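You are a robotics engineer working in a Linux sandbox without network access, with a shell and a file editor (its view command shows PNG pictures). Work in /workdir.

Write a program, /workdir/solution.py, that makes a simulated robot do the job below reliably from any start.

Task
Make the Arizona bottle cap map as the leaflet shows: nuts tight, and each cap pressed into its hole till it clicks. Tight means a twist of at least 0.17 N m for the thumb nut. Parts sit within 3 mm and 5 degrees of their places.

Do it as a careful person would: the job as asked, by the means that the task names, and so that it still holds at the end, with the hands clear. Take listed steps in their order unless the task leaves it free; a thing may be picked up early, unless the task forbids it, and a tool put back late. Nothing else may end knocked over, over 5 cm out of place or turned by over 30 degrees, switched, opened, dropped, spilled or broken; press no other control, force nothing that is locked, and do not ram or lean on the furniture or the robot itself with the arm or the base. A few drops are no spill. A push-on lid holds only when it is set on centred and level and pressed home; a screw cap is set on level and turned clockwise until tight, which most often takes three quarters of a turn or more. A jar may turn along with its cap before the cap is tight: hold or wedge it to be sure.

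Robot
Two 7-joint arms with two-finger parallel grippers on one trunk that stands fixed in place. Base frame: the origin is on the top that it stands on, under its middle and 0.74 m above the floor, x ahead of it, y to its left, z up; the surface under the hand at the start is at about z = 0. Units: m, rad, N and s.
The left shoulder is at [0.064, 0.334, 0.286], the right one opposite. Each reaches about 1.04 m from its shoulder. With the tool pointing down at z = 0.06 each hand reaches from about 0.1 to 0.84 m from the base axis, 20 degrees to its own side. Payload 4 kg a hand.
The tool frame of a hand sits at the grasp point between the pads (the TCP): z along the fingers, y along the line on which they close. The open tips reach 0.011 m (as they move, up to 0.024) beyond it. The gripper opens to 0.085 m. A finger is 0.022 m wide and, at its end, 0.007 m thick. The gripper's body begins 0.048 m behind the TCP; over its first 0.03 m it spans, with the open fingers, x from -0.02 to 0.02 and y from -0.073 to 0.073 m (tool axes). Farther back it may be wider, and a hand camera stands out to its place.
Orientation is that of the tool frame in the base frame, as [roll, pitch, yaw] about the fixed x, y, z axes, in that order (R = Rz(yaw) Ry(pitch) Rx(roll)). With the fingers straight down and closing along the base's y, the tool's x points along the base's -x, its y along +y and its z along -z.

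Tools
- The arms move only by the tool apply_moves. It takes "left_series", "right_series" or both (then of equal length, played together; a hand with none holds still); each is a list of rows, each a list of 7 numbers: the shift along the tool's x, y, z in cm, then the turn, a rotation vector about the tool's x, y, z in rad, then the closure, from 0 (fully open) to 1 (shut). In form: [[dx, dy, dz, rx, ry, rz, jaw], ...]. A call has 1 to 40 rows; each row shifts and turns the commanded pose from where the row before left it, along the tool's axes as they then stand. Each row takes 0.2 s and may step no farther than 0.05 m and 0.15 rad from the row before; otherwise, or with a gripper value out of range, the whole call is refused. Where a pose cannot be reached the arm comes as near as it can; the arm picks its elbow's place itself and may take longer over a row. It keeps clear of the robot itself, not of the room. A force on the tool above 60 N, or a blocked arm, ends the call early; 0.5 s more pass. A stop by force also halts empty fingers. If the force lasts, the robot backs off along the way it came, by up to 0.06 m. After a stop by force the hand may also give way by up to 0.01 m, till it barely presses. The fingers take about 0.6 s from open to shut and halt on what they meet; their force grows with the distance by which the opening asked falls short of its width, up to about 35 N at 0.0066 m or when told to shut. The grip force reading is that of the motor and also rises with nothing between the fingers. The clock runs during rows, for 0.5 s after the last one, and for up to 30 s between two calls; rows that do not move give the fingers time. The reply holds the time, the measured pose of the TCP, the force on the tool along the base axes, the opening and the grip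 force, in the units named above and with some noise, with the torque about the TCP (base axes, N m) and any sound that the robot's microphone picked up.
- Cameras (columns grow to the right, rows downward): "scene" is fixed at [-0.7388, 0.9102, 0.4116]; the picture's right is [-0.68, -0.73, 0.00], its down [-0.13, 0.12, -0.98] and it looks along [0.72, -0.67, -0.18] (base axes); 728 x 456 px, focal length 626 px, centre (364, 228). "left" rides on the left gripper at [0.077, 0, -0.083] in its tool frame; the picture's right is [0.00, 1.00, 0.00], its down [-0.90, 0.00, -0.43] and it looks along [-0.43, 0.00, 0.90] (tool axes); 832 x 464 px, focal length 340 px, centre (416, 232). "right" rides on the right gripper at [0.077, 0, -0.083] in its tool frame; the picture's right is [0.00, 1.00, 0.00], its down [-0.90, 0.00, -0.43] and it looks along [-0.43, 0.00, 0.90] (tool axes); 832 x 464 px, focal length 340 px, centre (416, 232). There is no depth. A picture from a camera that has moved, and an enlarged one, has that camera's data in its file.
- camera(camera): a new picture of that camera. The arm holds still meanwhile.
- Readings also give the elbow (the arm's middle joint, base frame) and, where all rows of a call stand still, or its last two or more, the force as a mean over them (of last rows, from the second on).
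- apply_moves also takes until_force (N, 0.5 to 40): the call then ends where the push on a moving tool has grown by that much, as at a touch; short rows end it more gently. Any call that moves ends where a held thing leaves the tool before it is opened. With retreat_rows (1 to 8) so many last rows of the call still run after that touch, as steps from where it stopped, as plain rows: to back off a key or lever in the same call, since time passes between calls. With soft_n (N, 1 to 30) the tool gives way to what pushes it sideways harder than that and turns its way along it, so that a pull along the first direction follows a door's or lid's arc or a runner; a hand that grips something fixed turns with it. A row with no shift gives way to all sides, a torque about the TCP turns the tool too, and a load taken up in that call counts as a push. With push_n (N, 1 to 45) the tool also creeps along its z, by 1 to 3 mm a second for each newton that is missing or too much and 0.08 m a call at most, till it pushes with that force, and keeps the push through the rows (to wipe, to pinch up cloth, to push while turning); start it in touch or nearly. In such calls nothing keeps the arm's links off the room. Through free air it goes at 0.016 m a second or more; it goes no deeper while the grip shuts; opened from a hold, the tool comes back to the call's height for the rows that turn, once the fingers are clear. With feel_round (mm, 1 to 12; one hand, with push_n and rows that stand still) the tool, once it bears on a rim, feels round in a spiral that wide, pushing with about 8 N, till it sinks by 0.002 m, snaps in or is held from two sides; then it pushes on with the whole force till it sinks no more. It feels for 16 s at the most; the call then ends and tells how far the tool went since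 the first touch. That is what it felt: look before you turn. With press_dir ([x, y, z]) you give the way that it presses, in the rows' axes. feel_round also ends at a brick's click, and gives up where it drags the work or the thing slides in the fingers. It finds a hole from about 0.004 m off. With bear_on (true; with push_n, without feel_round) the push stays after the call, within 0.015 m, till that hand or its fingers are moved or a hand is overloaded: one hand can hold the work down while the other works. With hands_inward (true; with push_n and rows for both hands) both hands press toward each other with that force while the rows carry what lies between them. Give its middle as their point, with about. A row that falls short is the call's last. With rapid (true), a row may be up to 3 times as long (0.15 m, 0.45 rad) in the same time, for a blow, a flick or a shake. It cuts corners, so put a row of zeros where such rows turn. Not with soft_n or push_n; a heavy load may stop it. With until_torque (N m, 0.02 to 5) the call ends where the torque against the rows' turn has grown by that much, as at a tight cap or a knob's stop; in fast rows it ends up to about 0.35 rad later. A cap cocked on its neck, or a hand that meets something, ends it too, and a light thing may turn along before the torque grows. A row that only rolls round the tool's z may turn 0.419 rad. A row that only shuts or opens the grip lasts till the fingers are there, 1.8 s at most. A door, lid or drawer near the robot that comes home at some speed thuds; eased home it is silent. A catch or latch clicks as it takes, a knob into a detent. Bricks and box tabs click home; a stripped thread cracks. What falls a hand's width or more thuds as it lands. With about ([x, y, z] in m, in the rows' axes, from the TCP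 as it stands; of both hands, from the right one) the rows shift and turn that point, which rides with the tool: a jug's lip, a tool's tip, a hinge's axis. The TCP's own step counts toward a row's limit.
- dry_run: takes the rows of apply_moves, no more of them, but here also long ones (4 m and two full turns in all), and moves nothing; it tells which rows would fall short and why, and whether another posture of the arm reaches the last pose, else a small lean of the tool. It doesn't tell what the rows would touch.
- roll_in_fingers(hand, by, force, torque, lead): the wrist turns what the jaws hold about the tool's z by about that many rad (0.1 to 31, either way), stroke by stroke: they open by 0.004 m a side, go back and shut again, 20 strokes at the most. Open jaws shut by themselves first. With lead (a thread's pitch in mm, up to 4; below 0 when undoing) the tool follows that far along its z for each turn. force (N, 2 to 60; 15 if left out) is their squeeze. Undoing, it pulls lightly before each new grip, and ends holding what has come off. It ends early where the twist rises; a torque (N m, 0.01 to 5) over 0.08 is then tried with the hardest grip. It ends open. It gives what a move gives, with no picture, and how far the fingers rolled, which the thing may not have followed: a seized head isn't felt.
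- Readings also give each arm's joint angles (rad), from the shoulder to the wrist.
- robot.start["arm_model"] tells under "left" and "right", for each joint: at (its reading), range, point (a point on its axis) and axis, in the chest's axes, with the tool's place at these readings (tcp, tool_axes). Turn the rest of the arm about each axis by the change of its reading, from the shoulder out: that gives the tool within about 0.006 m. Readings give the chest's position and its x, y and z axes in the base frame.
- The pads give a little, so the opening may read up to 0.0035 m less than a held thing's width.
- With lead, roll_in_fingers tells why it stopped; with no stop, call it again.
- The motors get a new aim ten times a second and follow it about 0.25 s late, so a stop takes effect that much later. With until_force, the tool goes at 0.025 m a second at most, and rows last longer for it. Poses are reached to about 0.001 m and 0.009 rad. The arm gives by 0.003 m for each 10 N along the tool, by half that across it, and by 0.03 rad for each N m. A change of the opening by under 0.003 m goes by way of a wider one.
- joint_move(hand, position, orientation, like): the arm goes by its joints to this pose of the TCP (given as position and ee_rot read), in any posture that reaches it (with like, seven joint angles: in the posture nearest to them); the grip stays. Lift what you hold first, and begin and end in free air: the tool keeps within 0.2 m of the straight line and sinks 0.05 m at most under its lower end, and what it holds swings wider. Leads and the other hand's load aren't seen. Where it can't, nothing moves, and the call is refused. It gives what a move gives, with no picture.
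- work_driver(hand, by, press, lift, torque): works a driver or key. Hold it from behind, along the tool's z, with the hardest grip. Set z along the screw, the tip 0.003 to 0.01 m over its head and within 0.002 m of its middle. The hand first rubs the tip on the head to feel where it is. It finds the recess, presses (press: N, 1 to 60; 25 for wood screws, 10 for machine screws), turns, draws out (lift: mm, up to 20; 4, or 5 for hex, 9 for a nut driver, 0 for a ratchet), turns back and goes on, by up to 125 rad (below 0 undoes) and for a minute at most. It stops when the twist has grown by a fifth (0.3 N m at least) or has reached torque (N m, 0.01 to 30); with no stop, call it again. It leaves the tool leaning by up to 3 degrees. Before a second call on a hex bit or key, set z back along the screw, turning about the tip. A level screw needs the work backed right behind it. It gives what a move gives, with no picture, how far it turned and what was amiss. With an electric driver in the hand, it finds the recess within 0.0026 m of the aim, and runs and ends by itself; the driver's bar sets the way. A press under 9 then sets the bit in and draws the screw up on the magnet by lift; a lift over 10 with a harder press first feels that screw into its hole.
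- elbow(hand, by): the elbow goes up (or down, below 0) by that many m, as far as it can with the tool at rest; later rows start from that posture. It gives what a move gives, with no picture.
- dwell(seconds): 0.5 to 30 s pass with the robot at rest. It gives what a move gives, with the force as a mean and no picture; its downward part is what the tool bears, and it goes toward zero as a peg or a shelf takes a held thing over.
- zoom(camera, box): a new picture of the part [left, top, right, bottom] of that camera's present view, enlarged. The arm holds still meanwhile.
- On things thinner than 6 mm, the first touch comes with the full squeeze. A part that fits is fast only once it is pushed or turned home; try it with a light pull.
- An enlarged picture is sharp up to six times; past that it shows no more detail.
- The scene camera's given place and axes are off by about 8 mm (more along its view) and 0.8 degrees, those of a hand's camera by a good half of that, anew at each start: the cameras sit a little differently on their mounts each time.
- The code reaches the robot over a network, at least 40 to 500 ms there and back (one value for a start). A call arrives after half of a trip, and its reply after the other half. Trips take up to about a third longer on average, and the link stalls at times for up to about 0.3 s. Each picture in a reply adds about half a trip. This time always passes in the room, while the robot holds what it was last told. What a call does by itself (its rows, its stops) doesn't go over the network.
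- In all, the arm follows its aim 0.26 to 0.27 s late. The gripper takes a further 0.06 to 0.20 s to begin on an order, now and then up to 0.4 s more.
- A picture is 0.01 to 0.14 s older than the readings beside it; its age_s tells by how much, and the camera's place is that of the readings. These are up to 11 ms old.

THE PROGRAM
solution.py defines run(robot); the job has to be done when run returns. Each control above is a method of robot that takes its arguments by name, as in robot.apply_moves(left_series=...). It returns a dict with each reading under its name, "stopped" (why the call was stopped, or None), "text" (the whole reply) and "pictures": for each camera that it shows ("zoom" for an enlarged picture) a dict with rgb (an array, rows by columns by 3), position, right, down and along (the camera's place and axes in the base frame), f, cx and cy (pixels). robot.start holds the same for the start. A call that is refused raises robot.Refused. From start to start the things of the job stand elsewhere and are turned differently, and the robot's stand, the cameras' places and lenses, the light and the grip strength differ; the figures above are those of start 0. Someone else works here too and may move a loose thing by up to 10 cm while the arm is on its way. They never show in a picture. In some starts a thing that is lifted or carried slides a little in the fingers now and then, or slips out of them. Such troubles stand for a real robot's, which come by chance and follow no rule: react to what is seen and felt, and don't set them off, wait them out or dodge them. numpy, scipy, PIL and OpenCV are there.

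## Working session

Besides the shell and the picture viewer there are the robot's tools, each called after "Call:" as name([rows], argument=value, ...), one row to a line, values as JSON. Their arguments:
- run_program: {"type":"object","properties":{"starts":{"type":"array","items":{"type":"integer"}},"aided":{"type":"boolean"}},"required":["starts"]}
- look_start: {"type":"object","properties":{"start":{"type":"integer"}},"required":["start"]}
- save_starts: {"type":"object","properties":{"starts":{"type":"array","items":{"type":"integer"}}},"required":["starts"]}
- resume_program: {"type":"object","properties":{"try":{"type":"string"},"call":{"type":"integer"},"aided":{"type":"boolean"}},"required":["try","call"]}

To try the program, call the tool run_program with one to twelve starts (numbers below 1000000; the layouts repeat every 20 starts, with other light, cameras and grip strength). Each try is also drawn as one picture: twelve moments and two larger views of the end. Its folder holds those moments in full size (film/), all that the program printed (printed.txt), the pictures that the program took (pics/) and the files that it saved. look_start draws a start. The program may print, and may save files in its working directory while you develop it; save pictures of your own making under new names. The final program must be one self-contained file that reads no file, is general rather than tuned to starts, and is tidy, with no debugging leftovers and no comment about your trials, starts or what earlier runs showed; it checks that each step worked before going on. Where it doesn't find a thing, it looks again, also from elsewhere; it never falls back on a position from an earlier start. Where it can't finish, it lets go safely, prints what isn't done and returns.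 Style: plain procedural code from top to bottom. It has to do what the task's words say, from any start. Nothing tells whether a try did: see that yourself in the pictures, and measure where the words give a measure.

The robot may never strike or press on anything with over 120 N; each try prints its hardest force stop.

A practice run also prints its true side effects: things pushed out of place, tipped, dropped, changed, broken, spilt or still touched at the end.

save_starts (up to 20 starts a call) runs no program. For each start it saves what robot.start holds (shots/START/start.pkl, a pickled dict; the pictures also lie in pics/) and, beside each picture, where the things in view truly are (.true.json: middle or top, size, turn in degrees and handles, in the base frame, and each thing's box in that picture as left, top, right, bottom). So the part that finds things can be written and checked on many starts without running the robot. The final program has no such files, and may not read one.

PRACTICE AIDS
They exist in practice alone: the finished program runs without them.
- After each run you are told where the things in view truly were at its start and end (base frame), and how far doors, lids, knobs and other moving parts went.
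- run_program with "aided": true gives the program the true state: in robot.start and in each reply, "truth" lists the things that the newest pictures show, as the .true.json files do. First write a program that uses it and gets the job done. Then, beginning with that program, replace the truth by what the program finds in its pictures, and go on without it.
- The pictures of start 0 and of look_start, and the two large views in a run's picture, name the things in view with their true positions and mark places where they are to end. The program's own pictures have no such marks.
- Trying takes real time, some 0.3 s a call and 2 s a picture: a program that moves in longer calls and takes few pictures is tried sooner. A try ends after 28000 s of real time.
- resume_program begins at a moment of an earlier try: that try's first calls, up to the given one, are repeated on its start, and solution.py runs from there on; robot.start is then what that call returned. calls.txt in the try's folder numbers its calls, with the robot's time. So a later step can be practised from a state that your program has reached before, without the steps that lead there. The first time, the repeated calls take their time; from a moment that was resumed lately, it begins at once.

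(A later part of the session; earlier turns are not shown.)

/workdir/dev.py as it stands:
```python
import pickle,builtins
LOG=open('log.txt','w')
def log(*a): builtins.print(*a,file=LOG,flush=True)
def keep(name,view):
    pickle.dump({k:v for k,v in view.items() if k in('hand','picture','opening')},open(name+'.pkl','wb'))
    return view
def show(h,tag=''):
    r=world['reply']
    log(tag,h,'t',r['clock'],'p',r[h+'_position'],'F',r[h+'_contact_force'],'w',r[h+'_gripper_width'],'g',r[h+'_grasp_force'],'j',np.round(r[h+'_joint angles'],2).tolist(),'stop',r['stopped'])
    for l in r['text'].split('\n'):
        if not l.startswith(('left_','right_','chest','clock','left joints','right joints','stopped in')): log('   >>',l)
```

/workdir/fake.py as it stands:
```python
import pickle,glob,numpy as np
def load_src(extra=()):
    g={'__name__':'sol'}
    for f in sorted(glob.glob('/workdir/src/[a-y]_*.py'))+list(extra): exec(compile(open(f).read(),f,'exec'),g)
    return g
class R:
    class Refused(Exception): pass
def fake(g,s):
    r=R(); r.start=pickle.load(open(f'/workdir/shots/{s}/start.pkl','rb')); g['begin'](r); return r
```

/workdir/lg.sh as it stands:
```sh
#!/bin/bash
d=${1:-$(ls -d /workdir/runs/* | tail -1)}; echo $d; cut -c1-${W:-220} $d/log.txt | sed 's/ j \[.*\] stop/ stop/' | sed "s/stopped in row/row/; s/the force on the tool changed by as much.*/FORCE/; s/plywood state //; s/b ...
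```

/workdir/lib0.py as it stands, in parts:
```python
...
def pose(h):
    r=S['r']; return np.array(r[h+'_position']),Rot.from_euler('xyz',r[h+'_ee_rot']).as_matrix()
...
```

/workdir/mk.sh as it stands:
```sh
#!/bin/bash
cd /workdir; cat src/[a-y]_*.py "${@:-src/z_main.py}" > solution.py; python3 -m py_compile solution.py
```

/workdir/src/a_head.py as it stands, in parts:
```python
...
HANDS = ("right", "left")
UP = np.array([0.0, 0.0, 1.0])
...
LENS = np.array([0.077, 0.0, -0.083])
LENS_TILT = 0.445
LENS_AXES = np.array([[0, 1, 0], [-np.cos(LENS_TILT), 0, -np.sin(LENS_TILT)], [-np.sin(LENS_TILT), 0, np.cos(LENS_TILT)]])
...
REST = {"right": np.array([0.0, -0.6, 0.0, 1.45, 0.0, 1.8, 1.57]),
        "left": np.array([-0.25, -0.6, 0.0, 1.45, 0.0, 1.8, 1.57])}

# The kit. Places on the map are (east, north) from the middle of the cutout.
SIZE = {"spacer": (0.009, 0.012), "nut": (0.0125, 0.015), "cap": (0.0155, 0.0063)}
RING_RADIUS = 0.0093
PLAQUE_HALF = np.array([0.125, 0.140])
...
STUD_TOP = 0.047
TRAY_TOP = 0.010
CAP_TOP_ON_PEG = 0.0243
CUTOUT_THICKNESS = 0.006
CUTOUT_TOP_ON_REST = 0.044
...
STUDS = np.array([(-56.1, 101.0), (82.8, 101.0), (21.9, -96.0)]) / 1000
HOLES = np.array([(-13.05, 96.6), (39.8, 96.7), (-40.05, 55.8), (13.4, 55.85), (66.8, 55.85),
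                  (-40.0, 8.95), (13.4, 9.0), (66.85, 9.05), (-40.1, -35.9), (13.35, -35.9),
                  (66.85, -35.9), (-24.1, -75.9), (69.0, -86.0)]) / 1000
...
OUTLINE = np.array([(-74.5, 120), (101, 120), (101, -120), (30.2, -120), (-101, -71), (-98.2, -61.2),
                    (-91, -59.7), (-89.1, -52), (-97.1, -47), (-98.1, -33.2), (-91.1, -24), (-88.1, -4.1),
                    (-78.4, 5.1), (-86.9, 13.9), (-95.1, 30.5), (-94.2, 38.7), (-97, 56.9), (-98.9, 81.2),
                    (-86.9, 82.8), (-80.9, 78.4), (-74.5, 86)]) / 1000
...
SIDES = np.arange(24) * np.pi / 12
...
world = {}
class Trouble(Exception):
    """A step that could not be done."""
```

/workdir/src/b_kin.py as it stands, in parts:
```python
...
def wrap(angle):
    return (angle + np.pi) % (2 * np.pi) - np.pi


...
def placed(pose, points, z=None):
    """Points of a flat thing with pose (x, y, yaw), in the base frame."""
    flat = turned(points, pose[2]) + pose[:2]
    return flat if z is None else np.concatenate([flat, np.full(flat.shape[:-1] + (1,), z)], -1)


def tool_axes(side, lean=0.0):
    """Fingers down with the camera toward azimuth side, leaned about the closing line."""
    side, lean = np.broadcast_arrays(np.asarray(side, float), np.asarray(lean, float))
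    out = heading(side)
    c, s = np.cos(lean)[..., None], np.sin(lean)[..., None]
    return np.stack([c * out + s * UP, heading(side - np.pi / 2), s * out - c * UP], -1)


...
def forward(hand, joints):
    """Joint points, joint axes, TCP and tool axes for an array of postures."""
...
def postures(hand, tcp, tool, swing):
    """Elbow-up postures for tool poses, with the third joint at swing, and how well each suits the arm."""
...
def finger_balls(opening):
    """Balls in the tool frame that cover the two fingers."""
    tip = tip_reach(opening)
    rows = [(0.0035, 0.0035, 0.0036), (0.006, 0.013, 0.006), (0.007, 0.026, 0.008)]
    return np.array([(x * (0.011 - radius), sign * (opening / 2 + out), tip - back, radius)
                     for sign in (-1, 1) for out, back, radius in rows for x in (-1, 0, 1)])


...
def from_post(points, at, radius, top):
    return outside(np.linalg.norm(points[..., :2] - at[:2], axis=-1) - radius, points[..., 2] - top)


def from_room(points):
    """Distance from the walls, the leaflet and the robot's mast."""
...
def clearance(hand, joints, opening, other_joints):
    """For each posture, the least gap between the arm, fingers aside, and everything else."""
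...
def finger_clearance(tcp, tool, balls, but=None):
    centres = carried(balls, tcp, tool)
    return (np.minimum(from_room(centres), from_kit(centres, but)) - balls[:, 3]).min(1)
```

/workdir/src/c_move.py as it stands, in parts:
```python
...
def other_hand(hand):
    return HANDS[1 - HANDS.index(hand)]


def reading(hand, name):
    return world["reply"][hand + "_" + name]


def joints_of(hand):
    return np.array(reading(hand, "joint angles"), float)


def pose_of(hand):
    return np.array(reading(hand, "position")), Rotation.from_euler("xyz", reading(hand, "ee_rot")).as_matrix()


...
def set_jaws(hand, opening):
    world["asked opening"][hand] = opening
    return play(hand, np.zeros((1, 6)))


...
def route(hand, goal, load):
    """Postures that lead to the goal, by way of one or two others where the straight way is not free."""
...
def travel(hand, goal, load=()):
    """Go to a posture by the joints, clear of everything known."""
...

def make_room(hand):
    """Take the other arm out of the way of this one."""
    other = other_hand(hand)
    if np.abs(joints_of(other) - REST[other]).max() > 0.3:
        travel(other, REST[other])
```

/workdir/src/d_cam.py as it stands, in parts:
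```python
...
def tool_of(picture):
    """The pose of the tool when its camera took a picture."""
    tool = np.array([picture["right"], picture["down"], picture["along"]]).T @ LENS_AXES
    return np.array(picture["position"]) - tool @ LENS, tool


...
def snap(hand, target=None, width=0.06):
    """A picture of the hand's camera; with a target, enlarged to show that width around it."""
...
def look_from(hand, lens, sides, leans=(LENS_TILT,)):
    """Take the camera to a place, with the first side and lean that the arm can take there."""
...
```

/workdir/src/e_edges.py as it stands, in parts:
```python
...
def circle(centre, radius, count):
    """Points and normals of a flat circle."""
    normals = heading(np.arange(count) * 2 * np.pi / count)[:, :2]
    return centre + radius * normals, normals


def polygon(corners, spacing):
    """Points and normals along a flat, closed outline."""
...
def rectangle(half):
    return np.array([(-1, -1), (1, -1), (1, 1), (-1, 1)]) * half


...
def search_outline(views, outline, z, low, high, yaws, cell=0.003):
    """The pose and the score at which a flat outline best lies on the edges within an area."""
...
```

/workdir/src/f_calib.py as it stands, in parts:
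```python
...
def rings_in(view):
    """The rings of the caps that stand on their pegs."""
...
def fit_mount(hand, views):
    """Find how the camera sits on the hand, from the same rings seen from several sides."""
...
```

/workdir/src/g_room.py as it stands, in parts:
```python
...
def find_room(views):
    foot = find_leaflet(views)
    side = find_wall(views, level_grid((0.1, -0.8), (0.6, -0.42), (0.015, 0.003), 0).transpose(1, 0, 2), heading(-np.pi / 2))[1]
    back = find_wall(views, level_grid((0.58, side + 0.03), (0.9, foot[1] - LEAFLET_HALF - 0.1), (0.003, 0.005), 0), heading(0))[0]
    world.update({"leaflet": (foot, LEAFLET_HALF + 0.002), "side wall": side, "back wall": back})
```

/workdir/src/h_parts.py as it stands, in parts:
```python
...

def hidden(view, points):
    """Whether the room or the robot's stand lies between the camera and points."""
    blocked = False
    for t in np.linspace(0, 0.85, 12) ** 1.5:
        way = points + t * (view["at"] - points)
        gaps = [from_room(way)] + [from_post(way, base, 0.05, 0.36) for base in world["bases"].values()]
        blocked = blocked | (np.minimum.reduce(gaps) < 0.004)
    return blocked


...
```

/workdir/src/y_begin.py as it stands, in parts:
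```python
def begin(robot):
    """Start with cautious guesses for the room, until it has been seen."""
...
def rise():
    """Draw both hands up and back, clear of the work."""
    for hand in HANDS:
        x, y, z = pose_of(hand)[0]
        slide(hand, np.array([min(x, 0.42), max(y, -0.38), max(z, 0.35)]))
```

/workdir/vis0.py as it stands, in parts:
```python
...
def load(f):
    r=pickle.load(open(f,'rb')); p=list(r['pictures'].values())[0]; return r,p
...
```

View /workdir/v/a.png

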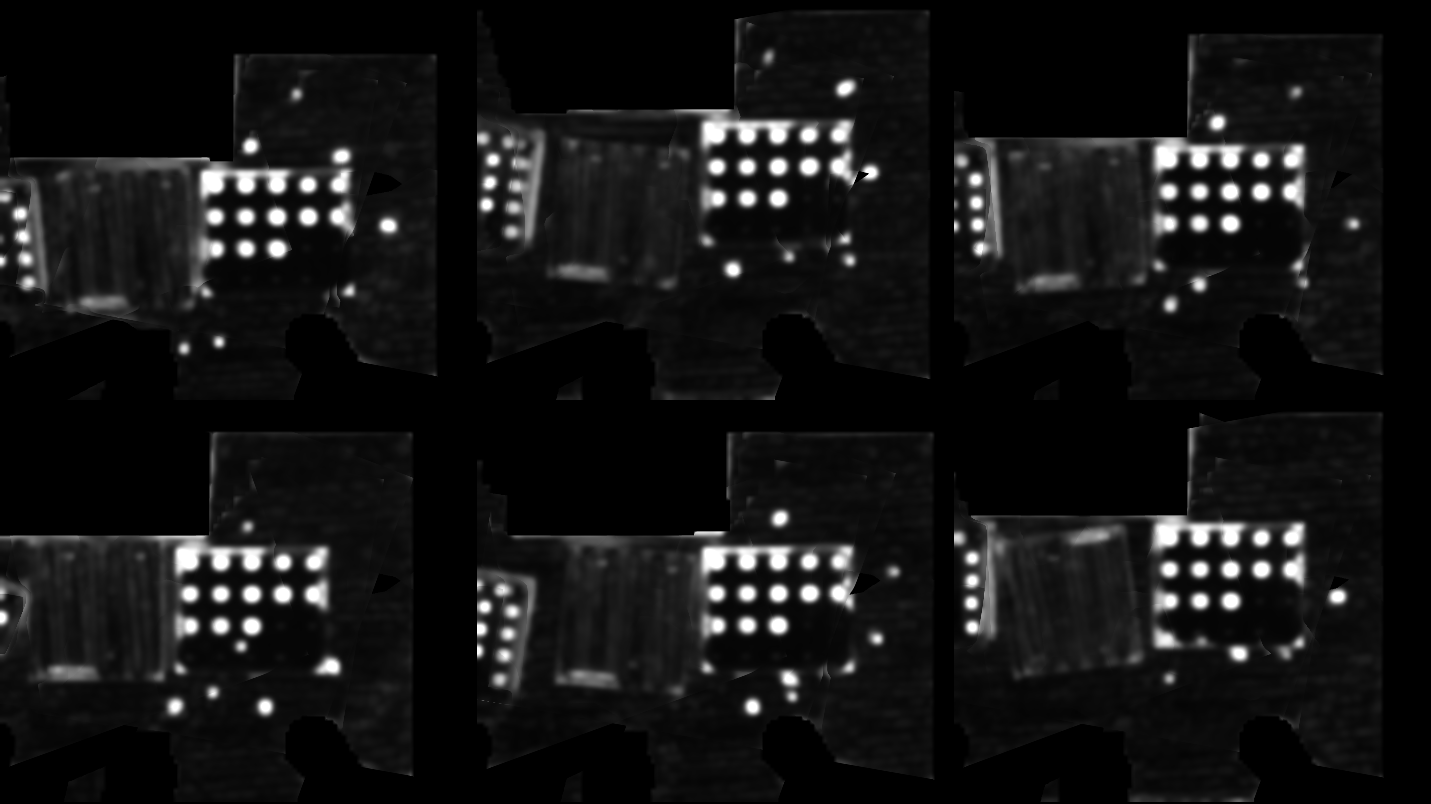

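```bash
cd /workdir && python3 - <<'E'
import re
p='src/d_cam.py';s=open(p).read()
s+='''def hidden(lens, points):
    """Whether the room or the robot's stand lies between a lens and points."""
    blocked = False
    for t in np.linspace(0, 0.85, 12) ** 1.5:
        way = points + t * (lens - points)
        gaps = [from_room(way)] + [from_post(way, base, 0.05, 0.36) for base in world["bases"].values()]
        blocked = blocked | (np.minimum.reduce(gaps) < 0.004)
    return blocked


def plan_look(hand, target, distance, sides=SIDES, leans=(0.0, 0.22, LENS_TILT, 0.8)):
    """The cheapest posture in which the camera faces a target, and its cost."""
    side, lean, scale = (v.ravel() for v in np.meshgrid(sides, leans, (1, 1.3)))
    tool = tool_axes(side, lean)
    lens = target - (distance * scale)[:, None] * (tool @ LENS_AXES[2])
    tcp, opening = lens - tool @ LENS, reading(hand, "gripper_width")
    joints, cost = postures(hand, tcp, tool, 0.0)
    gaps = np.minimum(clearance(hand, joints, opening, REST[other_hand(hand)]), finger_clearance(tcp, tool, finger_balls(opening)))
    cost += 0.15 * np.abs(joints - joints_of(hand)).max(1) + 2 * (scale - 1) + 30 * np.maximum(0, 0.03 - gaps)
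    cost[(gaps < 0.012) | hidden(lens, target + 0.01 * UP)] = np.inf
    return joints[cost.argmin()], cost.min()


def look_at(target, distance, hands=HANDS, **choices):
    """Bring a camera to face a target, and tell whose it is."""
    plans = {hand: plan_look(hand, target, distance, **choices) for hand in hands}
    hand = min(hands, key=lambda name: plans[name][1] + 0.5 * (not at_rest(other_hand(name))))
    if np.isinf(plans[hand][1]):
        raise Trouble(f"no camera can be brought to look at {np.round(target, 2)}")
    make_room(hand)
    travel(hand, plans[hand][0])
    return hand


'''
open(p,'w').write(s)
p='src/c_move.py';s=open(p).read()
s=s.replace('''def make_room(hand):
    """Take the other arm out of the way of this one."""
    other = other_hand(hand)
    if np.abs(joints_of(other) - REST[other]).max() > 0.3:
''','''def at_rest(hand):
    return np.abs(joints_of(hand) - REST[hand]).max() < 0.3


def make_room(hand):
    """Take the other arm out of the way of this one."""
    other = other_hand(hand)
    if not at_rest(other):
''')
open(p,'w').write(s)
p='src/h_parts.py';s=open(p).read()
s=re.sub(r'def hidden\(view.*?return blocked\n\n\n','',s,flags=re.S).replace('hidden(view, ','hidden(view["at"], ')
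open(p,'w').write(s)
p='src/a_head.py';s=open(p).read()
s=s.replace('TRAY_TOP = 0.010','TRAY_HALF = np.array([0.123, 0.150])\nTRAY_TOP = 0.010')
s=s.replace('CUTOUT_THICKNESS','CUTOUT_HALF = np.array([0.101, 0.120])\nCUTOUT_THICKNESS',1)
s=s.replace('''
# The kit.''','''OVERVIEW = (("left", (0.33, 0.24, 0.43), 200), ("left", (0.40, 0.10, 0.45), -10), ("left", (0.22, -0.10, 0.43), -110),
            ("right", (0.43, -0.24, 0.43), 10), ("right", (0.34, -0.22, 0.43), 170))

# The kit.''')
open(p,'w').write(s)
E
cat > e9.py <<'E'
def tru(r): return r.get('truth',[])
def run(robot):
    import time
    begin(robot); rise(); V=[]; T={}
    for k,(h,lens,side) in enumerate(OVERVIEW):
        make_room(h); look_from(h,lens,np.radians([side])); V.append(keep('sv%d'%k,snap(h)))
        for t in tru(robot.camera(camera=h)): T[(t['name'],tuple(np.round(t['centre'],2)))]=t
    T=list(T.values()); pickle.dump(T,open('T.pk','wb'))
    for h in HANDS: log(h,fit_mount(h,[v for v in V if v['hand']==h]),world['mount'][h].round(4))
    find_room(V); lo,hi=(0,-0.6),(0.7,0.7)
    P,a=search_outline(V,polygon(rectangle(PLAQUE_HALF),0.003),0.02,lo,hi,np.radians(np.arange(-180,0,1.5)))
    Tr,b=search_outline(V,polygon(rectangle(TRAY_HALF),0.003),0.01,lo,hi,np.radians(np.arange(-90,90,1.5)))
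    o=[polygon(OUTLINE,0.003)]+[circle(h,0.0134,16) for h in HOLES]
    C,c=search_outline(V,[np.vstack(x) for x in zip(*o)],0.042,lo,hi,np.radians(np.arange(-180,180,2)))
    world['blocks']={'plaque':(P,PLAQUE_HALF,0.047),'tray':(Tr,TRAY_HALF,0.025),'cutout':(C,CUTOUT_HALF,.044)}
    log('t',world['reply']['clock'])
    mid=np.median(rings_in(V[3]),0)
    for h in HANDS:
        target=mid+[0,0.04*(h=='left'),0]
        for k,(side,lean) in enumerate(((0,0),(90,LENS_TILT),(180,0),(-90,0))):
            try: look_at(target,0.2,[h],sides=np.radians(side+np.arange(-30,31,15)),leans=[lean]); V.append(keep(f'cal{h}{k}',snap(h)))
            except Trouble as e: log(h,k,e)
        log(h,fit_mount(h,[v for v in V if v['hand']==h]),world['mount'][h].round(4),world['reply']['clock'])
    for n,pose,z in(('cut',C,.044),('pla',P,0.02)):
        for k,sides in enumerate((SIDES[:12],SIDES[12:])):
            try:
                h=look_at(np.array([*pose[:2],z]),0.27,['left'],sides=sides); keep(f'{n}{k}',snap(h))
                if n=='pla':
                    for i,st in enumerate(placed(P,STUDS+[-0.0015,0.0056],0.034)): keep(f'stud{k}{i}',snap(h,st,0.06))
            except Trouble as e: log(n,k,e)
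    world['blocks']={'plaque':(P,PLAQUE_HALF,0.02),'tray':(Tr,TRAY_HALF,0.01),'cutout':(C,CUTOUT_HALF,.044)}
    world['posts']={'all':[(np.array(t['centre'][:2]),0.016,0.025) for t in T if 'cap' in t['name']]+[(st,0.003,0.047) for st in placed(P,STUDS)]}
    pickle.dump({k:world[k] for k in('mount','leaflet','side wall','back wall','blocks')},open('W.pk','wb'))
    for h in HANDS: set_jaws(h,0.04)
    for i,t in enumerate(T):
        if t['name'] in('spacer','thumb nut'):
            c=np.array(t['centre']); sides=SIDES
            for k in range(2):
                try:
                    h=look_at(c,0.18,sides=sides); keep(f'part{i}_{k}',snap(h,c,0.08))
                    if k==0: keep(f'full{i}',snap(h))
                    x=pose_of(h)[1][:,0]; sides=SIDES[np.abs(wrap(SIDES-np.arctan2(x[1],x[0])))>0.9]
                except Trouble as e: log(t['name'],c,k,e)
    log('end',world['reply']['clock'])
E
./mk.sh dev.py e9.py
```

```text
(no output)
```

Call:
run_program(starts=[0,8,12,17,6,10], aided=true)

```text
start 0: the program ran to its end; ended at 244 s after 91 calls; force stops 1, the hardest at 60 N; side effects: none; picture: runs/024_start0/film.png
truly, at the start (base frame, m): map plaque middle [0.27, 0.045, 0.024], turned -88.0 degrees; plywood state cutout middle [0.258, 0.322, 0.041], turned -85.0 degrees; spacer middle [0.559, -0.294, 0.006], turned -152.0 degrees; thumb nut middle [0.296, -0.475, 0.008], turned -18.0 degrees; thumb nut middle [0.435, -0.383, 0.008], turned 80.0 degrees; thumb nut middle [0.456, -0.202, 0.008], turned 150.0 degrees; yellow bottle cap middle [0.379, -0.193, 0.021], turned 0.0 degrees; red bottle cap middle [0.379, -0.131, 0.021], turned 0.0 degrees; yellow bottle cap middle [0.379, -0.255, 0.021], turned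 0.0 degrees; red bottle cap middle [0.251, -0.255, 0.021], turned 0.0 degrees; red bottle cap middle [0.315, -0.255, 0.021], turned 0.0 degrees; white bottle cap middle [0.251, -0.131, 0.021], turned 0.0 degrees; red bottle cap middle [0.315, -0.317, 0.021], turned 0.0 degrees; blue bottle cap middle [0.315, -0.193, 0.021], turned 0.0 degrees; blue bottle cap middle [0.379, -0.379, 0.021], turned 0.0 degrees; blue bottle cap middle [0.379, -0.317, 0.021], turned 0.0 degrees
truly, at the end (base frame, m): map plaque middle [0.27, 0.045, 0.024], turned -88.0 degrees; plywood state cutout middle [0.258, 0.322, 0.041], turned -85.0 degrees; spacer middle [0.559, -0.294, 0.006], turned -152.0 degrees; spacer middle [0.052, -0.069, 0.006], turned -123.0 degrees; spacer middle [0.065, -0.139, 0.006], turned -78.0 degrees; thumb nut middle [0.296, -0.475, 0.008], turned -18.0 degrees; thumb nut middle [0.435, -0.383, 0.008], turned 80.0 degrees; thumb nut middle [0.456, -0.202, 0.008], turned 150.0 degrees; yellow bottle cap middle [0.379, -0.193, 0.021], turned 0.0 degrees; yellow bottle cap middle [0.315, -0.379, 0.021], turned 0.0 degrees; red bottle cap middle [0.379, -0.131, 0.021], turned 0.0 degrees; yellow bottle cap middle [0.379, -0.255, 0.021], turned 0.0 degrees; red bottle cap middle [0.251, -0.255, 0.021], turned 0.0 degrees; red bottle cap middle [0.315, -0.255, 0.021], turned 0.0 degrees; white bottle cap middle [0.251, -0.131, 0.021], turned 0.0 degrees; red bottle cap middle [0.315, -0.317, 0.021], turned 0.0 degrees

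start 8: the program crashed; ended at 3 s after 2 calls; force stops 0; side effects: none; picture: runs/024_start8/film.png
truly, at the start (base frame, m): map plaque middle [0.333, 0.1, 0.024], turned -90.0 degrees; plywood state cutout middle [0.297, 0.384, 0.041], turned -117.0 degrees; spacer middle [0.499, -0.196, 0.006], turned -96.0 degrees; spacer middle [0.261, -0.183, 0.016], turned 114.0 degrees; spacer middle [0.169, -0.127, 0.006], turned -82.0 degrees; thumb nut middle [0.141, -0.232, 0.008], turned -150.0 degrees; thumb nut middle [0.141, -0.053, 0.008], turned 43.0 degrees; thumb nut middle [0.221, -0.364, 0.013], turned -17.0 degrees; yellow bottle cap middle [0.429, -0.143, 0.021], turned 0.0 degrees; yellow bottle cap middle [0.365, -0.329, 0.021], turned 0.0 degrees; red bottle cap middle [0.429, -0.081, 0.021], turned 0.0 degrees; yellow bottle cap middle [0.429, -0.205, 0.021], turned 0.0 degrees; red bottle cap middle [0.301, -0.205, 0.021], turned 0.0 degrees; red bottle cap middle [0.365, -0.205, 0.021], turned 0.0 degrees; white bottle cap middle [0.301, -0.081, 0.021], turned 0.0 degrees; red bottle cap middle [0.365, -0.267, 0.021], turned 0.0 degrees
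truly, at the end (base frame, m): map plaque middle [0.333, 0.1, 0.024], turned -90.0 degrees; plywood state cutout middle [0.297, 0.384, 0.041], turned -117.0 degrees; spacer middle [0.499, -0.196, 0.006], turned -96.0 degrees; spacer middle [0.261, -0.183, 0.016], turned 114.0 degrees; spacer middle [0.169, -0.127, 0.006], turned -82.0 degrees; thumb nut middle [0.141, -0.232, 0.008], turned -150.0 degrees; thumb nut middle [0.141, -0.053, 0.008], turned 43.0 degrees; thumb nut middle [0.221, -0.364, 0.013], turned -17.0 degrees; yellow bottle cap middle [0.429, -0.143, 0.021], turned 0.0 degrees; yellow bottle cap middle [0.365, -0.329, 0.021], turned 0.0 degrees; red bottle cap middle [0.429, -0.081, 0.021], turned 0.0 degrees; yellow bottle cap middle [0.429, -0.205, 0.021], turned 0.0 degrees; red bottle cap middle [0.301, -0.205, 0.021], turned 0.0 degrees; red bottle cap middle [0.365, -0.205, 0.021], turned 0.0 degrees; white bottle cap middle [0.301, -0.081, 0.021], turned 0.0 degrees; red bottle cap middle [0.365, -0.267, 0.021], turned 0.0 degrees
Traceback (most recent call last):
  File "solution.py", line 809, in run
    make_room(h); look_from(h,lens,np.radians([side])); V.append(keep('sv%d'%k,snap(h)))
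    ~~~~~~~~~^^^
  File "solution.py", line 382, in make_room
    travel(other, REST[other])
    ~~~~~~^^^^^^^^^^^^^^^^^^^^
  File "solution.py", line 366, in travel
    for posture in route(hand, goal, load):
                   ~~~~~^^^^^^^^^^^^^^^^^^
  File "solution.py", line 361, in route
    raise Trouble(f"no free way for the {hand} arm")
<run_path>.Trouble: no free way for the right arm

start 12: the program ran to its end; ended at 238 s after 95 calls; force stops 0; side effects: none; picture: runs/024_start12/film.png
truly, at the start (base frame, m): map plaque middle [0.315, 0.001, 0.024], turned -96.0 degrees; plywood state cutout middle [0.287, 0.309, 0.041], turned -101.0 degrees; spacer middle [0.408, -0.535, 0.006], turned -34.0 degrees; spacer middle [0.274, -0.501, 0.006], turned 157.0 degrees; spacer middle [0.159, -0.33, 0.006], turned -145.0 degrees; thumb nut middle [0.515, -0.308, 0.008], turned -172.0 degrees; thumb nut middle [0.138, -0.252, 0.008], turned 126.0 degrees; thumb nut middle [0.192, -0.326, 0.012], turned -88.0 degrees; yellow bottle cap middle [0.429, -0.243, 0.021], turned 0.0 degrees; yellow bottle cap middle [0.365, -0.429, 0.021], turned 0.0 degrees; red bottle cap middle [0.429, -0.181, 0.021], turned 0.0 degrees; yellow bottle cap middle [0.429, -0.305, 0.021], turned 0.0 degrees; red bottle cap middle [0.301, -0.305, 0.021], turned 0.0 degrees; red bottle cap middle [0.365, -0.305, 0.021], turned 0.0 degrees; white bottle cap middle [0.301, -0.181, 0.021], turned 0.0 degrees; red bottle cap middle [0.365, -0.367, 0.021], turned 0.0 degrees
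truly, at the end (base frame, m): map plaque middle [0.315, 0.001, 0.024], turned -96.0 degrees; plywood state cutout middle [0.287, 0.309, 0.041], turned -101.0 degrees; spacer middle [0.408, -0.535, 0.006], turned -34.0 degrees; spacer middle [0.274, -0.501, 0.006], turned 157.0 degrees; spacer middle [0.159, -0.33, 0.006], turned -145.0 degrees; thumb nut middle [0.515, -0.308, 0.008], turned -172.0 degrees; thumb nut middle [0.138, -0.252, 0.008], turned 126.0 degrees; thumb nut middle [0.192, -0.326, 0.012], turned -88.0 degrees; yellow bottle cap middle [0.429, -0.243, 0.021], turned 0.0 degrees; yellow bottle cap middle [0.365, -0.429, 0.021], turned 0.0 degrees; red bottle cap middle [0.429, -0.181, 0.021], turned 0.0 degrees; yellow bottle cap middle [0.429, -0.305, 0.021], turned 0.0 degrees; red bottle cap middle [0.301, -0.305, 0.021], turned 0.0 degrees; red bottle cap middle [0.365, -0.305, 0.021], turned 0.0 degrees; white bottle cap middle [0.301, -0.181, 0.021], turned 0.0 degrees; red bottle cap middle [0.365, -0.367, 0.021], turned 0.0 degrees

start 17: the program ran to its end; ended at 193 s after 85 calls; force stops 0; side effects: none; picture: runs/024_start17/film.png
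truly, at the start (base frame, m): map plaque middle [0.35, 0.073, 0.024], turned 98.0 degrees; plywood state cutout middle [0.383, 0.333, 0.041], turned -90.0 degrees; spacer middle [0.267, -0.195, 0.016], turned -149.0 degrees; spacer middle [0.195, -0.13, 0.006], turned -71.0 degrees; spacer middle [0.243, -0.366, 0.008], turned 92.0 degrees; thumb nut middle [0.245, -0.272, 0.008], turned 118.0 degrees; thumb nut middle [0.36, -0.473, 0.008], turned -45.0 degrees; thumb nut middle [0.272, -0.125, 0.018], turned 33.0 degrees; yellow bottle cap middle [0.479, -0.193, 0.021], turned 0.0 degrees; yellow bottle cap middle [0.415, -0.379, 0.021], turned 0.0 degrees; red bottle cap middle [0.479, -0.131, 0.021], turned 0.0 degrees; yellow bottle cap middle [0.479, -0.255, 0.021], turned 0.0 degrees; red bottle cap middle [0.351, -0.255, 0.021], turned 0.0 degrees; red bottle cap middle [0.415, -0.255, 0.021], turned 0.0 degrees; white bottle cap middle [0.351, -0.131, 0.021], turned 0.0 degrees; red bottle cap middle [0.415, -0.317, 0.021], turned 0.0 degrees
truly, at the end (base frame, m): map plaque middle [0.35, 0.073, 0.024], turned 98.0 degrees; plywood state cutout middle [0.383, 0.333, 0.041], turned -90.0 degrees; spacer middle [0.267, -0.195, 0.016], turned -149.0 degrees; spacer middle [0.195, -0.13, 0.006], turned -71.0 degrees; spacer middle [0.243, -0.366, 0.008], turned 92.0 degrees; thumb nut middle [0.245, -0.272, 0.008], turned 118.0 degrees; thumb nut middle [0.36, -0.473, 0.008], turned -45.0 degrees; thumb nut middle [0.272, -0.125, 0.018], turned 33.0 degrees; yellow bottle cap middle [0.479, -0.193, 0.021], turned 0.0 degrees; yellow bottle cap middle [0.415, -0.379, 0.021], turned 0.0 degrees; red bottle cap middle [0.479, -0.131, 0.021], turned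 0.0 degrees; yellow bottle cap middle [0.479, -0.255, 0.021], turned 0.0 degrees; white bottle cap middle [0.351, -0.131, 0.021], turned 0.0 degrees; blue bottle cap middle [0.415, -0.193, 0.021], turned 0.0 degrees; blue bottle cap middle [0.479, -0.379, 0.021], turned 0.0 degrees; blue bottle cap middle [0.479, -0.317, 0.021], turned 0.0 degrees

start 6: the program ran to its end; ended at 205 s after 89 calls; force stops 0; side effects: none; picture: runs/024_start6/film.png
truly, at the start (base frame, m): map plaque middle [0.321, 0.018, 0.024], turned -96.0 degrees; plywood state cutout middle [0.377, 0.29, 0.041], turned -98.0 degrees; spacer middle [0.222, -0.451, 0.006], turned 65.0 degrees; spacer middle [0.638, -0.287, 0.006], turned 152.0 degrees; spacer middle [0.233, -0.326, 0.006], turned -31.0 degrees; thumb nut middle [0.207, -0.213, 0.008], turned -164.0 degrees; thumb nut middle [0.402, -0.494, 0.008], turned -75.0 degrees; thumb nut middle [0.573, -0.441, 0.008], turned -119.0 degrees; yellow bottle cap middle [0.479, -0.243, 0.021], turned 0.0 degrees; yellow bottle cap middle [0.415, -0.429, 0.021], turned 0.0 degrees; red bottle cap middle [0.479, -0.181, 0.021], turned 0.0 degrees; yellow bottle cap middle [0.479, -0.305, 0.021], turned 0.0 degrees; red bottle cap middle [0.351, -0.305, 0.021], turned 0.0 degrees; red bottle cap middle [0.415, -0.305, 0.021], turned 0.0 degrees; white bottle cap middle [0.351, -0.181, 0.021], turned 0.0 degrees; red bottle cap middle [0.415, -0.367, 0.021], turned 0.0 degrees
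truly, at the end (base frame, m): map plaque middle [0.321, 0.018, 0.024], turned -96.0 degrees; plywood state cutout middle [0.377, 0.29, 0.041], turned -98.0 degrees; spacer middle [0.638, -0.287, 0.006], turned 152.0 degrees; spacer middle [0.233, -0.326, 0.006], turned -31.0 degrees; thumb nut middle [0.207, -0.213, 0.008], turned -164.0 degrees; thumb nut middle [0.573, -0.441, 0.008], turned -119.0 degrees; yellow bottle cap middle [0.479, -0.243, 0.021], turned 0.0 degrees; yellow bottle cap middle [0.415, -0.429, 0.021], turned 0.0 degrees; red bottle cap middle [0.479, -0.181, 0.021], turned 0.0 degrees; yellow bottle cap middle [0.479, -0.305, 0.021], turned 0.0 degrees; red bottle cap middle [0.351, -0.305, 0.021], turned 0.0 degrees; red bottle cap middle [0.415, -0.305, 0.021], turned 0.0 degrees; white bottle cap middle [0.351, -0.181, 0.021], turned 0.0 degrees; red bottle cap middle [0.415, -0.367, 0.021], turned 0.0 degrees; blue bottle cap middle [0.415, -0.243, 0.021], turned 0.0 degrees; blue bottle cap middle [0.479, -0.429, 0.021], turned 0.0 degrees

start 10: the program ran to its end; ended at 249 s after 92 calls; force stops 0; side effects: none; picture: runs/024_start10/film.png
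truly, at the start (base frame, m): map plaque middle [0.322, 0.131, 0.024], turned -85.0 degrees; plywood state cutout middle [0.284, 0.416, 0.041], turned -90.0 degrees; spacer middle [0.034, -0.237, 0.006], turned 63.0 degrees; spacer middle [0.596, -0.245, 0.006], turned 137.0 degrees; spacer middle [0.579, -0.153, 0.006], turned -141.0 degrees; thumb nut middle [0.245, -0.314, 0.018], turned 40.0 degrees; thumb nut middle [0.484, -0.145, 0.008], turned 167.0 degrees; thumb nut middle [0.475, -0.399, 0.008], turned 149.0 degrees; yellow bottle cap middle [0.429, -0.143, 0.021], turned 0.0 degrees; yellow bottle cap middle [0.365, -0.329, 0.021], turned 0.0 degrees; red bottle cap middle [0.429, -0.081, 0.021], turned 0.0 degrees; yellow bottle cap middle [0.429, -0.205, 0.021], turned 0.0 degrees; red bottle cap middle [0.301, -0.205, 0.021], turned 0.0 degrees; red bottle cap middle [0.365, -0.205, 0.021], turned 0.0 degrees; white bottle cap middle [0.301, -0.081, 0.021], turned 0.0 degrees; red bottle cap middle [0.365, -0.267, 0.021], turned 0.0 degrees
truly, at the end (base frame, m): map plaque middle [0.322, 0.131, 0.024], turned -85.0 degrees; plywood state cutout middle [0.284, 0.416, 0.041], turned -90.0 degrees; spacer middle [0.034, -0.237, 0.006], turned 63.0 degrees; spacer middle [0.532, -0.201, 0.006], turned 132.0 degrees; spacer middle [0.579, -0.153, 0.006], turned -141.0 degrees; thumb nut middle [0.245, -0.314, 0.018], turned 40.0 degrees; thumb nut middle [0.484, -0.145, 0.008], turned 167.0 degrees; thumb nut middle [0.475, -0.399, 0.008], turned 149.0 degrees; yellow bottle cap middle [0.429, -0.143, 0.021], turned 0.0 degrees; yellow bottle cap middle [0.365, -0.329, 0.021], turned 0.0 degrees; red bottle cap middle [0.429, -0.081, 0.021],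 turned 0.0 degrees; yellow bottle cap middle [0.429, -0.205, 0.021], turned 0.0 degrees; red bottle cap middle [0.301, -0.205, 0.021], turned 0.0 degrees; red bottle cap middle [0.365, -0.205, 0.021], turned 0.0 degrees; white bottle cap middle [0.301, -0.081, 0.021], turned 0.0 degrees; red bottle cap middle [0.365, -0.267, 0.021], turned 0.0 degrees
```

```bash
cd /workdir; for d in runs/024*; do ./lg.sh $d; done
```

```text
runs/024_start0
right True [ 0.0041  0.0011 -0.     -0.0035 -0.0039 -0.0006]
left True [-0.0004 -0.0013  0.0179 -0.0022  0.0043 -0.0034]
t 61.4
right True [ 0.0051  0.0008  0.0043 -0.0056 -0.0057  0.0079] 100.6
left True [-0.0004 -0.0014  0.0182 -0.0028  0.0042 -0.0032] 141.6
spacer [ 0.559 -0.294  0.006] 1 the left arm was stopped on its way: stopped (left hand): the force on the tool passed its limit at 60 N (the readings are from after the stop); the commanded pose is now the measured one
thumb nut [ 0.296 -0.475  0.008] 1 the left arm was stopped on its way: stopped (left hand): the arm was blocked; the commanded pose is now the measured one
end 243.2
91 243.3 s zoom
runs/024_start10
right True [-0.0008  0.0037 -0.0004 -0.0066  0.0038  0.    ]
left True [-0.      0.0035 -0.0107 -0.0002 -0.0012 -0.0026]
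t 49.3
right True [-0.0006  0.005  -0.0071 -0.0021  0.0049  0.0132] 89.2
left True [ 0.0001  0.0028 -0.0108 -0.0018 -0.0016 -0.003 ] 130.6
end 248.5
92 248.8 s zoom
runs/024_start12
right True [ 0.0005  0.0015 -0.0001 -0.0038  0.0086 -0.0001]
left True [ 0.0011  0.0001 -0.0045  0.0057  0.0016 -0.0036]
t 58.7
right True [-0.0002  0.0014  0.0004 -0.0041  0.0102  0.0028] 94.4
left 1 no camera can be brought to look at [ 0.37 -0.26  0.02]
left True [ 0.002  -0.0001 -0.0043  0.0049  0.0007 -0.0015] 121.8
end 237.8
95 237.9 s zoom
runs/024_start17
right True [-0.0016 -0.0012  0.0003 -0.0044  0.0021  0.0003]
left True [-0.0015  0.0018 -0.0048 -0.0012  0.0026 -0.0001]
t 59.3
right True [-0.001  -0.0014 -0.0085 -0.0024  0.0009 -0.0039] 95.7
left 1 no camera can be brought to look at [ 0.41 -0.22  0.02]
left True [-0.0019  0.0018 -0.0051 -0.0011  0.0029 -0.0018] 123.6
end 192.7
85 192.8 s zoom
runs/024_start6
right True [-0.0057 -0.0002 -0.0006  0.0008  0.0038  0.0007]
left True [-0.0009  0.001   0.0026  0.0054 -0.0009  0.0102]
t 58.2
right True [-0.0044  0.0011 -0.0094  0.0059  0.0017  0.0105] 93.3
left 1 no camera can be brought to look at [ 0.42 -0.26  0.02]
left True [-0.0003  0.0011  0.0025  0.0056 -0.0016  0.0114] 120.4
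end 204.7
89 204.8 s zoom
runs/024_start8
2 2.9 s apply_moves
```

```bash
cd /workdir
ls runs/024_start0 runs/024_start0/film; sed -n 55,91p runs/024_start0/calls.txt | cut -c1-200
```

```text
runs/024_start0:
T.pk
W.pk
calleft0.pkl
calleft1.pkl
calleft2.pkl
calleft3.pkl
calls.txt
calright0.pkl
calright1.pkl
calright2.pkl
calright3.pkl
cut0.pkl
cut1.pkl
film
film.png
full17.pkl
full18.pkl
full2.pkl
full3.pkl
full4.pkl
full5.pkl
log.txt
part17_0.pkl
part17_1.pkl
part18_0.pkl
part18_1.pkl
part2_0.pkl
part3_0.pkl
part4_0.pkl
part4_1.pkl
part5_0.pkl
part5_1.pkl
pics
pla0.pkl
pla1.pkl
printed.txt
solution.py
stud00.pkl
stud01.pkl
stud02.pkl
stud10.pkl
stud11.pkl
stud12.pkl
sv0.pkl
sv1.pkl
sv2.pkl
sv3.pkl
sv4.pkl

runs/024_start0/film:
00_0s.png
01_20s.png
02_42s.png
03_61s.png
04_86s.png
05_112s.png
06_139s.png
07_157s.png
08_174s.png
09_194s.png
10_220s.png
11_244s.png
55 163.5 s joint_move
56 165.0 s joint_move
57 165.2 s zoom
58 165.5 s camera
59 169.1 s joint_move
60 171.2 s joint_move
61 174.1 s joint_move
62 174.3 s zoom
63 174.6 s camera
64 178.1 s joint_move
65 180.5 s joint_move
66 182.8 s joint_move
67 183.0 s zoom
68 183.3 s camera
69 187.4 s joint_move
70 190.0 s joint_move
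71 194.3 s joint_move
72 194.5 s zoom
73 197.3 s joint_move
74 197.5 s zoom
75 197.8 s camera
76 200.4 s joint_move
77 208.7 s joint_move
78 208.9 s zoom
79 220.5 s joint_move
80 223.6 s joint_move
81 226.5 s joint_move
82 226.7 s zoom
83 227.0 s camera
84 233.0 s joint_move
85 236.7 s joint_move
86 236.8 s zoom
87 238.7 s joint_move
88 238.8 s zoom
89 239.1 s camera
90 243.2 s joint_move
91 243.3 s zoom
```

View /workdir/runs/024_start0/film.png

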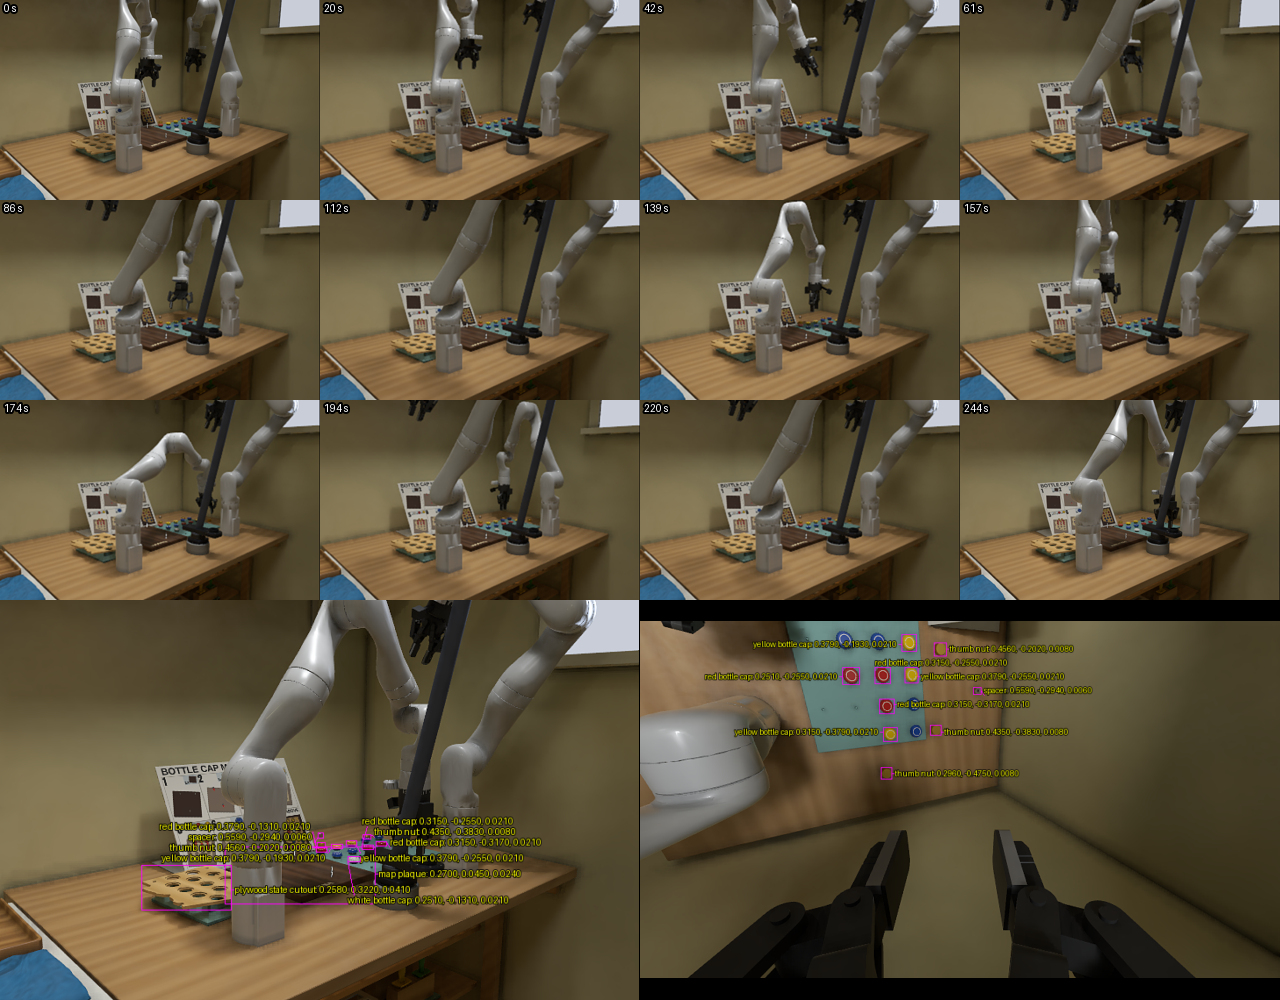

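```bash
cd /workdir && cat >> data.py <<'E'
def run_world(g,d):
    s=int(d.split('start')[-1]); fake(g,s); g['world'].update(pickle.load(open(d+'/W.pk','rb'))); return s
def V1(g,d,n): return g['as_view'](**pickle.load(open(f'{d}/{n}.pkl','rb')))
E
cat > t12.py <<'E'
from data import *
g=load_src();globals().update(g)
d='runs/024_start0';run_world(g,d)
print(world['leaflet'],world['back wall'])
for n,c in(('part2_0',[0.559,-0.294,0.006]),('part3_0',[0.296,-0.475,0.008])):
    v=V1(g,d,n);tcp,T=tool_of(v['picture']);h=v['hand']
    q=postures(h,tcp[None],T[None],0.)[0][0];print(h,tcp,T[:,2],q)
    st=dict(world['reply']);st[h+'_joint angles']=q;st[other_hand(h)+'_joint angles']=REST[other_hand(h)];st[h+'_gripper_width']=0.04;world['reply']=st
    x=T[:,0]; sides=SIDES[np.abs(wrap(SIDES-np.arctan2(x[1],x[0])))>0.9]
    q2,cost=plan_look(h,np.array(c),0.18,sides);print(q2,cost,plan_look('right',np.array(c),0.18,sides))
    r=route(h,q2,());print(r)
    for t in np.linspace(0,1,6):
        J=(q+t*(r[0]-q))[None];P,_,tc,TT=forward(h,J);print('%.1f'%t,tc[0],TT[0][:,2],P[0,3],P[0,5],clearance(h,J,0.04,REST['right']))
print(forward('right',REST['right'])[2],forward('right',REST['right'])[0][0])
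E
python3 t12.py; ls runs/024_start0/pics | head -50 | tr '\n' ' '
```

```text
(array([ 0.4325,  0.053 , -0.0175]), 0.215) 0.644
left [ 0.5301 -0.2772  0.0783] [ 0.3714 -0.2154 -0.9031] [ 0.9874  1.0478  0.      0.978   0.2898  0.7345 -0.6386]
[ 0.8939  1.3917  0.      0.1     0.      1.6131 -1.4175] inf (array([-0.0568,  0.6131,  0.    ,  1.8484, -0.3145,  0.5546,  1.0999]), np.float64(0.23399583594869952))
[array([ 0.8939,  1.3917,  0.    ,  0.1   ,  0.    ,  1.6131, -1.4175])]
0.0 [ 0.5301 -0.2772  0.0783] [ 0.3715 -0.2154 -0.9031] [0.2653 0.0287 0.4961] [ 0.4154 -0.2105  0.3579] [0.0335]
0.2 [ 0.5417 -0.2743  0.0748] [ 0.3276 -0.1565 -0.9318] [0.2786 0.0214 0.4705] [ 0.4405 -0.2258  0.3632] [0.0303]
0.4 [ 0.5457 -0.2701  0.0725] [ 0.2665 -0.1097 -0.9576] [0.2912 0.0159 0.4441] [ 0.4634 -0.2361  0.3689] [0.0242]
0.6 [ 0.543  -0.2646  0.0718] [ 0.1925 -0.0744 -0.9785] [0.3029 0.0123 0.4169] [ 0.4836 -0.2415  0.3747] [0.0186]
0.8 [ 0.5346 -0.2571  0.0731] [ 0.1099 -0.0484 -0.9928] [0.3138 0.0105 0.3891] [ 0.5008 -0.242   0.3804] [0.0154]
1.0 [ 0.5216 -0.2467  0.0764] [ 0.023  -0.0287 -0.9993] [0.3235 0.0106 0.3609] [ 0.5147 -0.2377  0.3857] [0.0017]
left [ 0.2871 -0.4429  0.08  ] [ 0.11   -0.4162 -0.9026] [ 1.2776  1.1175  0.      0.8134 -0.0215  0.766   0.0451]
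[ 1.2834  1.3951  0.      0.1     0.      1.589  -1.2833] inf (array([-0.5552,  0.3482,  0.    ,  2.3537, -0.0001,  0.4397,  0.2935]), np.float64(0.5706010976201936))
[array([ 1.2834,  1.3951,  0.    ,  0.1   ,  0.    ,  1.589 , -1.2833])]
0.0 [ 0.2871 -0.4429  0.08  ] [ 0.11   -0.4162 -0.9026] [ 0.1745 -0.0306  0.4702] [ 0.2533 -0.3141  0.3594] [0.0747]
0.2 [ 0.2854 -0.4394  0.0753] [ 0.0901 -0.3478 -0.9332] [ 0.1768 -0.04    0.4489] [ 0.2578 -0.3317  0.3642] [0.0732]
0.4 [ 0.2829 -0.4317  0.0725] [ 0.0709 -0.2771 -0.9582] [ 0.1788 -0.0482  0.4271] [ 0.2612 -0.346   0.369 ] [0.0691]
0.6 [ 0.2795 -0.4201  0.0714] [ 0.0523 -0.2043 -0.9775] [ 0.1804 -0.0553  0.4049] [ 0.2636 -0.3569  0.3739] [0.0684]
0.8 [ 0.2753 -0.4046  0.072 ] [ 0.0341 -0.1302 -0.9909] [ 0.1817 -0.0611  0.3823] [ 0.2649 -0.3643  0.3787] [0.0705]
1.0 [ 0.27   -0.3853  0.0742] [ 0.0162 -0.0551 -0.9983] [ 0.1826 -0.0658  0.3595] [ 0.2652 -0.3682  0.3832] [0.0703]
[[ 0.2047 -0.3287  0.5679]] [[ 0.06   -0.33    0.1576]
 [ 0.06   -0.3353  0.2859]
 [-0.0588 -0.3417  0.4596]
 [-0.1776 -0.3354  0.6332]
 [-0.021  -0.329   0.7708]
 [ 0.0586 -0.3288  0.8407]
 [ 0.1376 -0.3287  0.693 ]]
000_left.json 000_left.png 000_right.json 000_right.png 000_scene.json 000_scene.png 008_left.json 008_left.png 009_left.json 009_left.png 012_left.json 012_left.png 013_left.json 013_left.png 016_left.json 016_left.png 017_left.json 017_left.png 021_right.json 021_right.png 022_right.json 022_right.png 025_right.json 025_right.png 026_right.json 026_right.png 029_right.json 029_right.png 032_right.json 032_right.png 034_right.json 034_right.png 037_right.json 037_right.png 043_left.json 043_left.png 046_left.json 046_left.png 049_left.json 049_left.png 051_left.json 051_left.png 054_left.json 054_left.png 056_left.json 056_left.png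 058_left.json 058_left.png 059_zoom.json 059_zoom.png 
```

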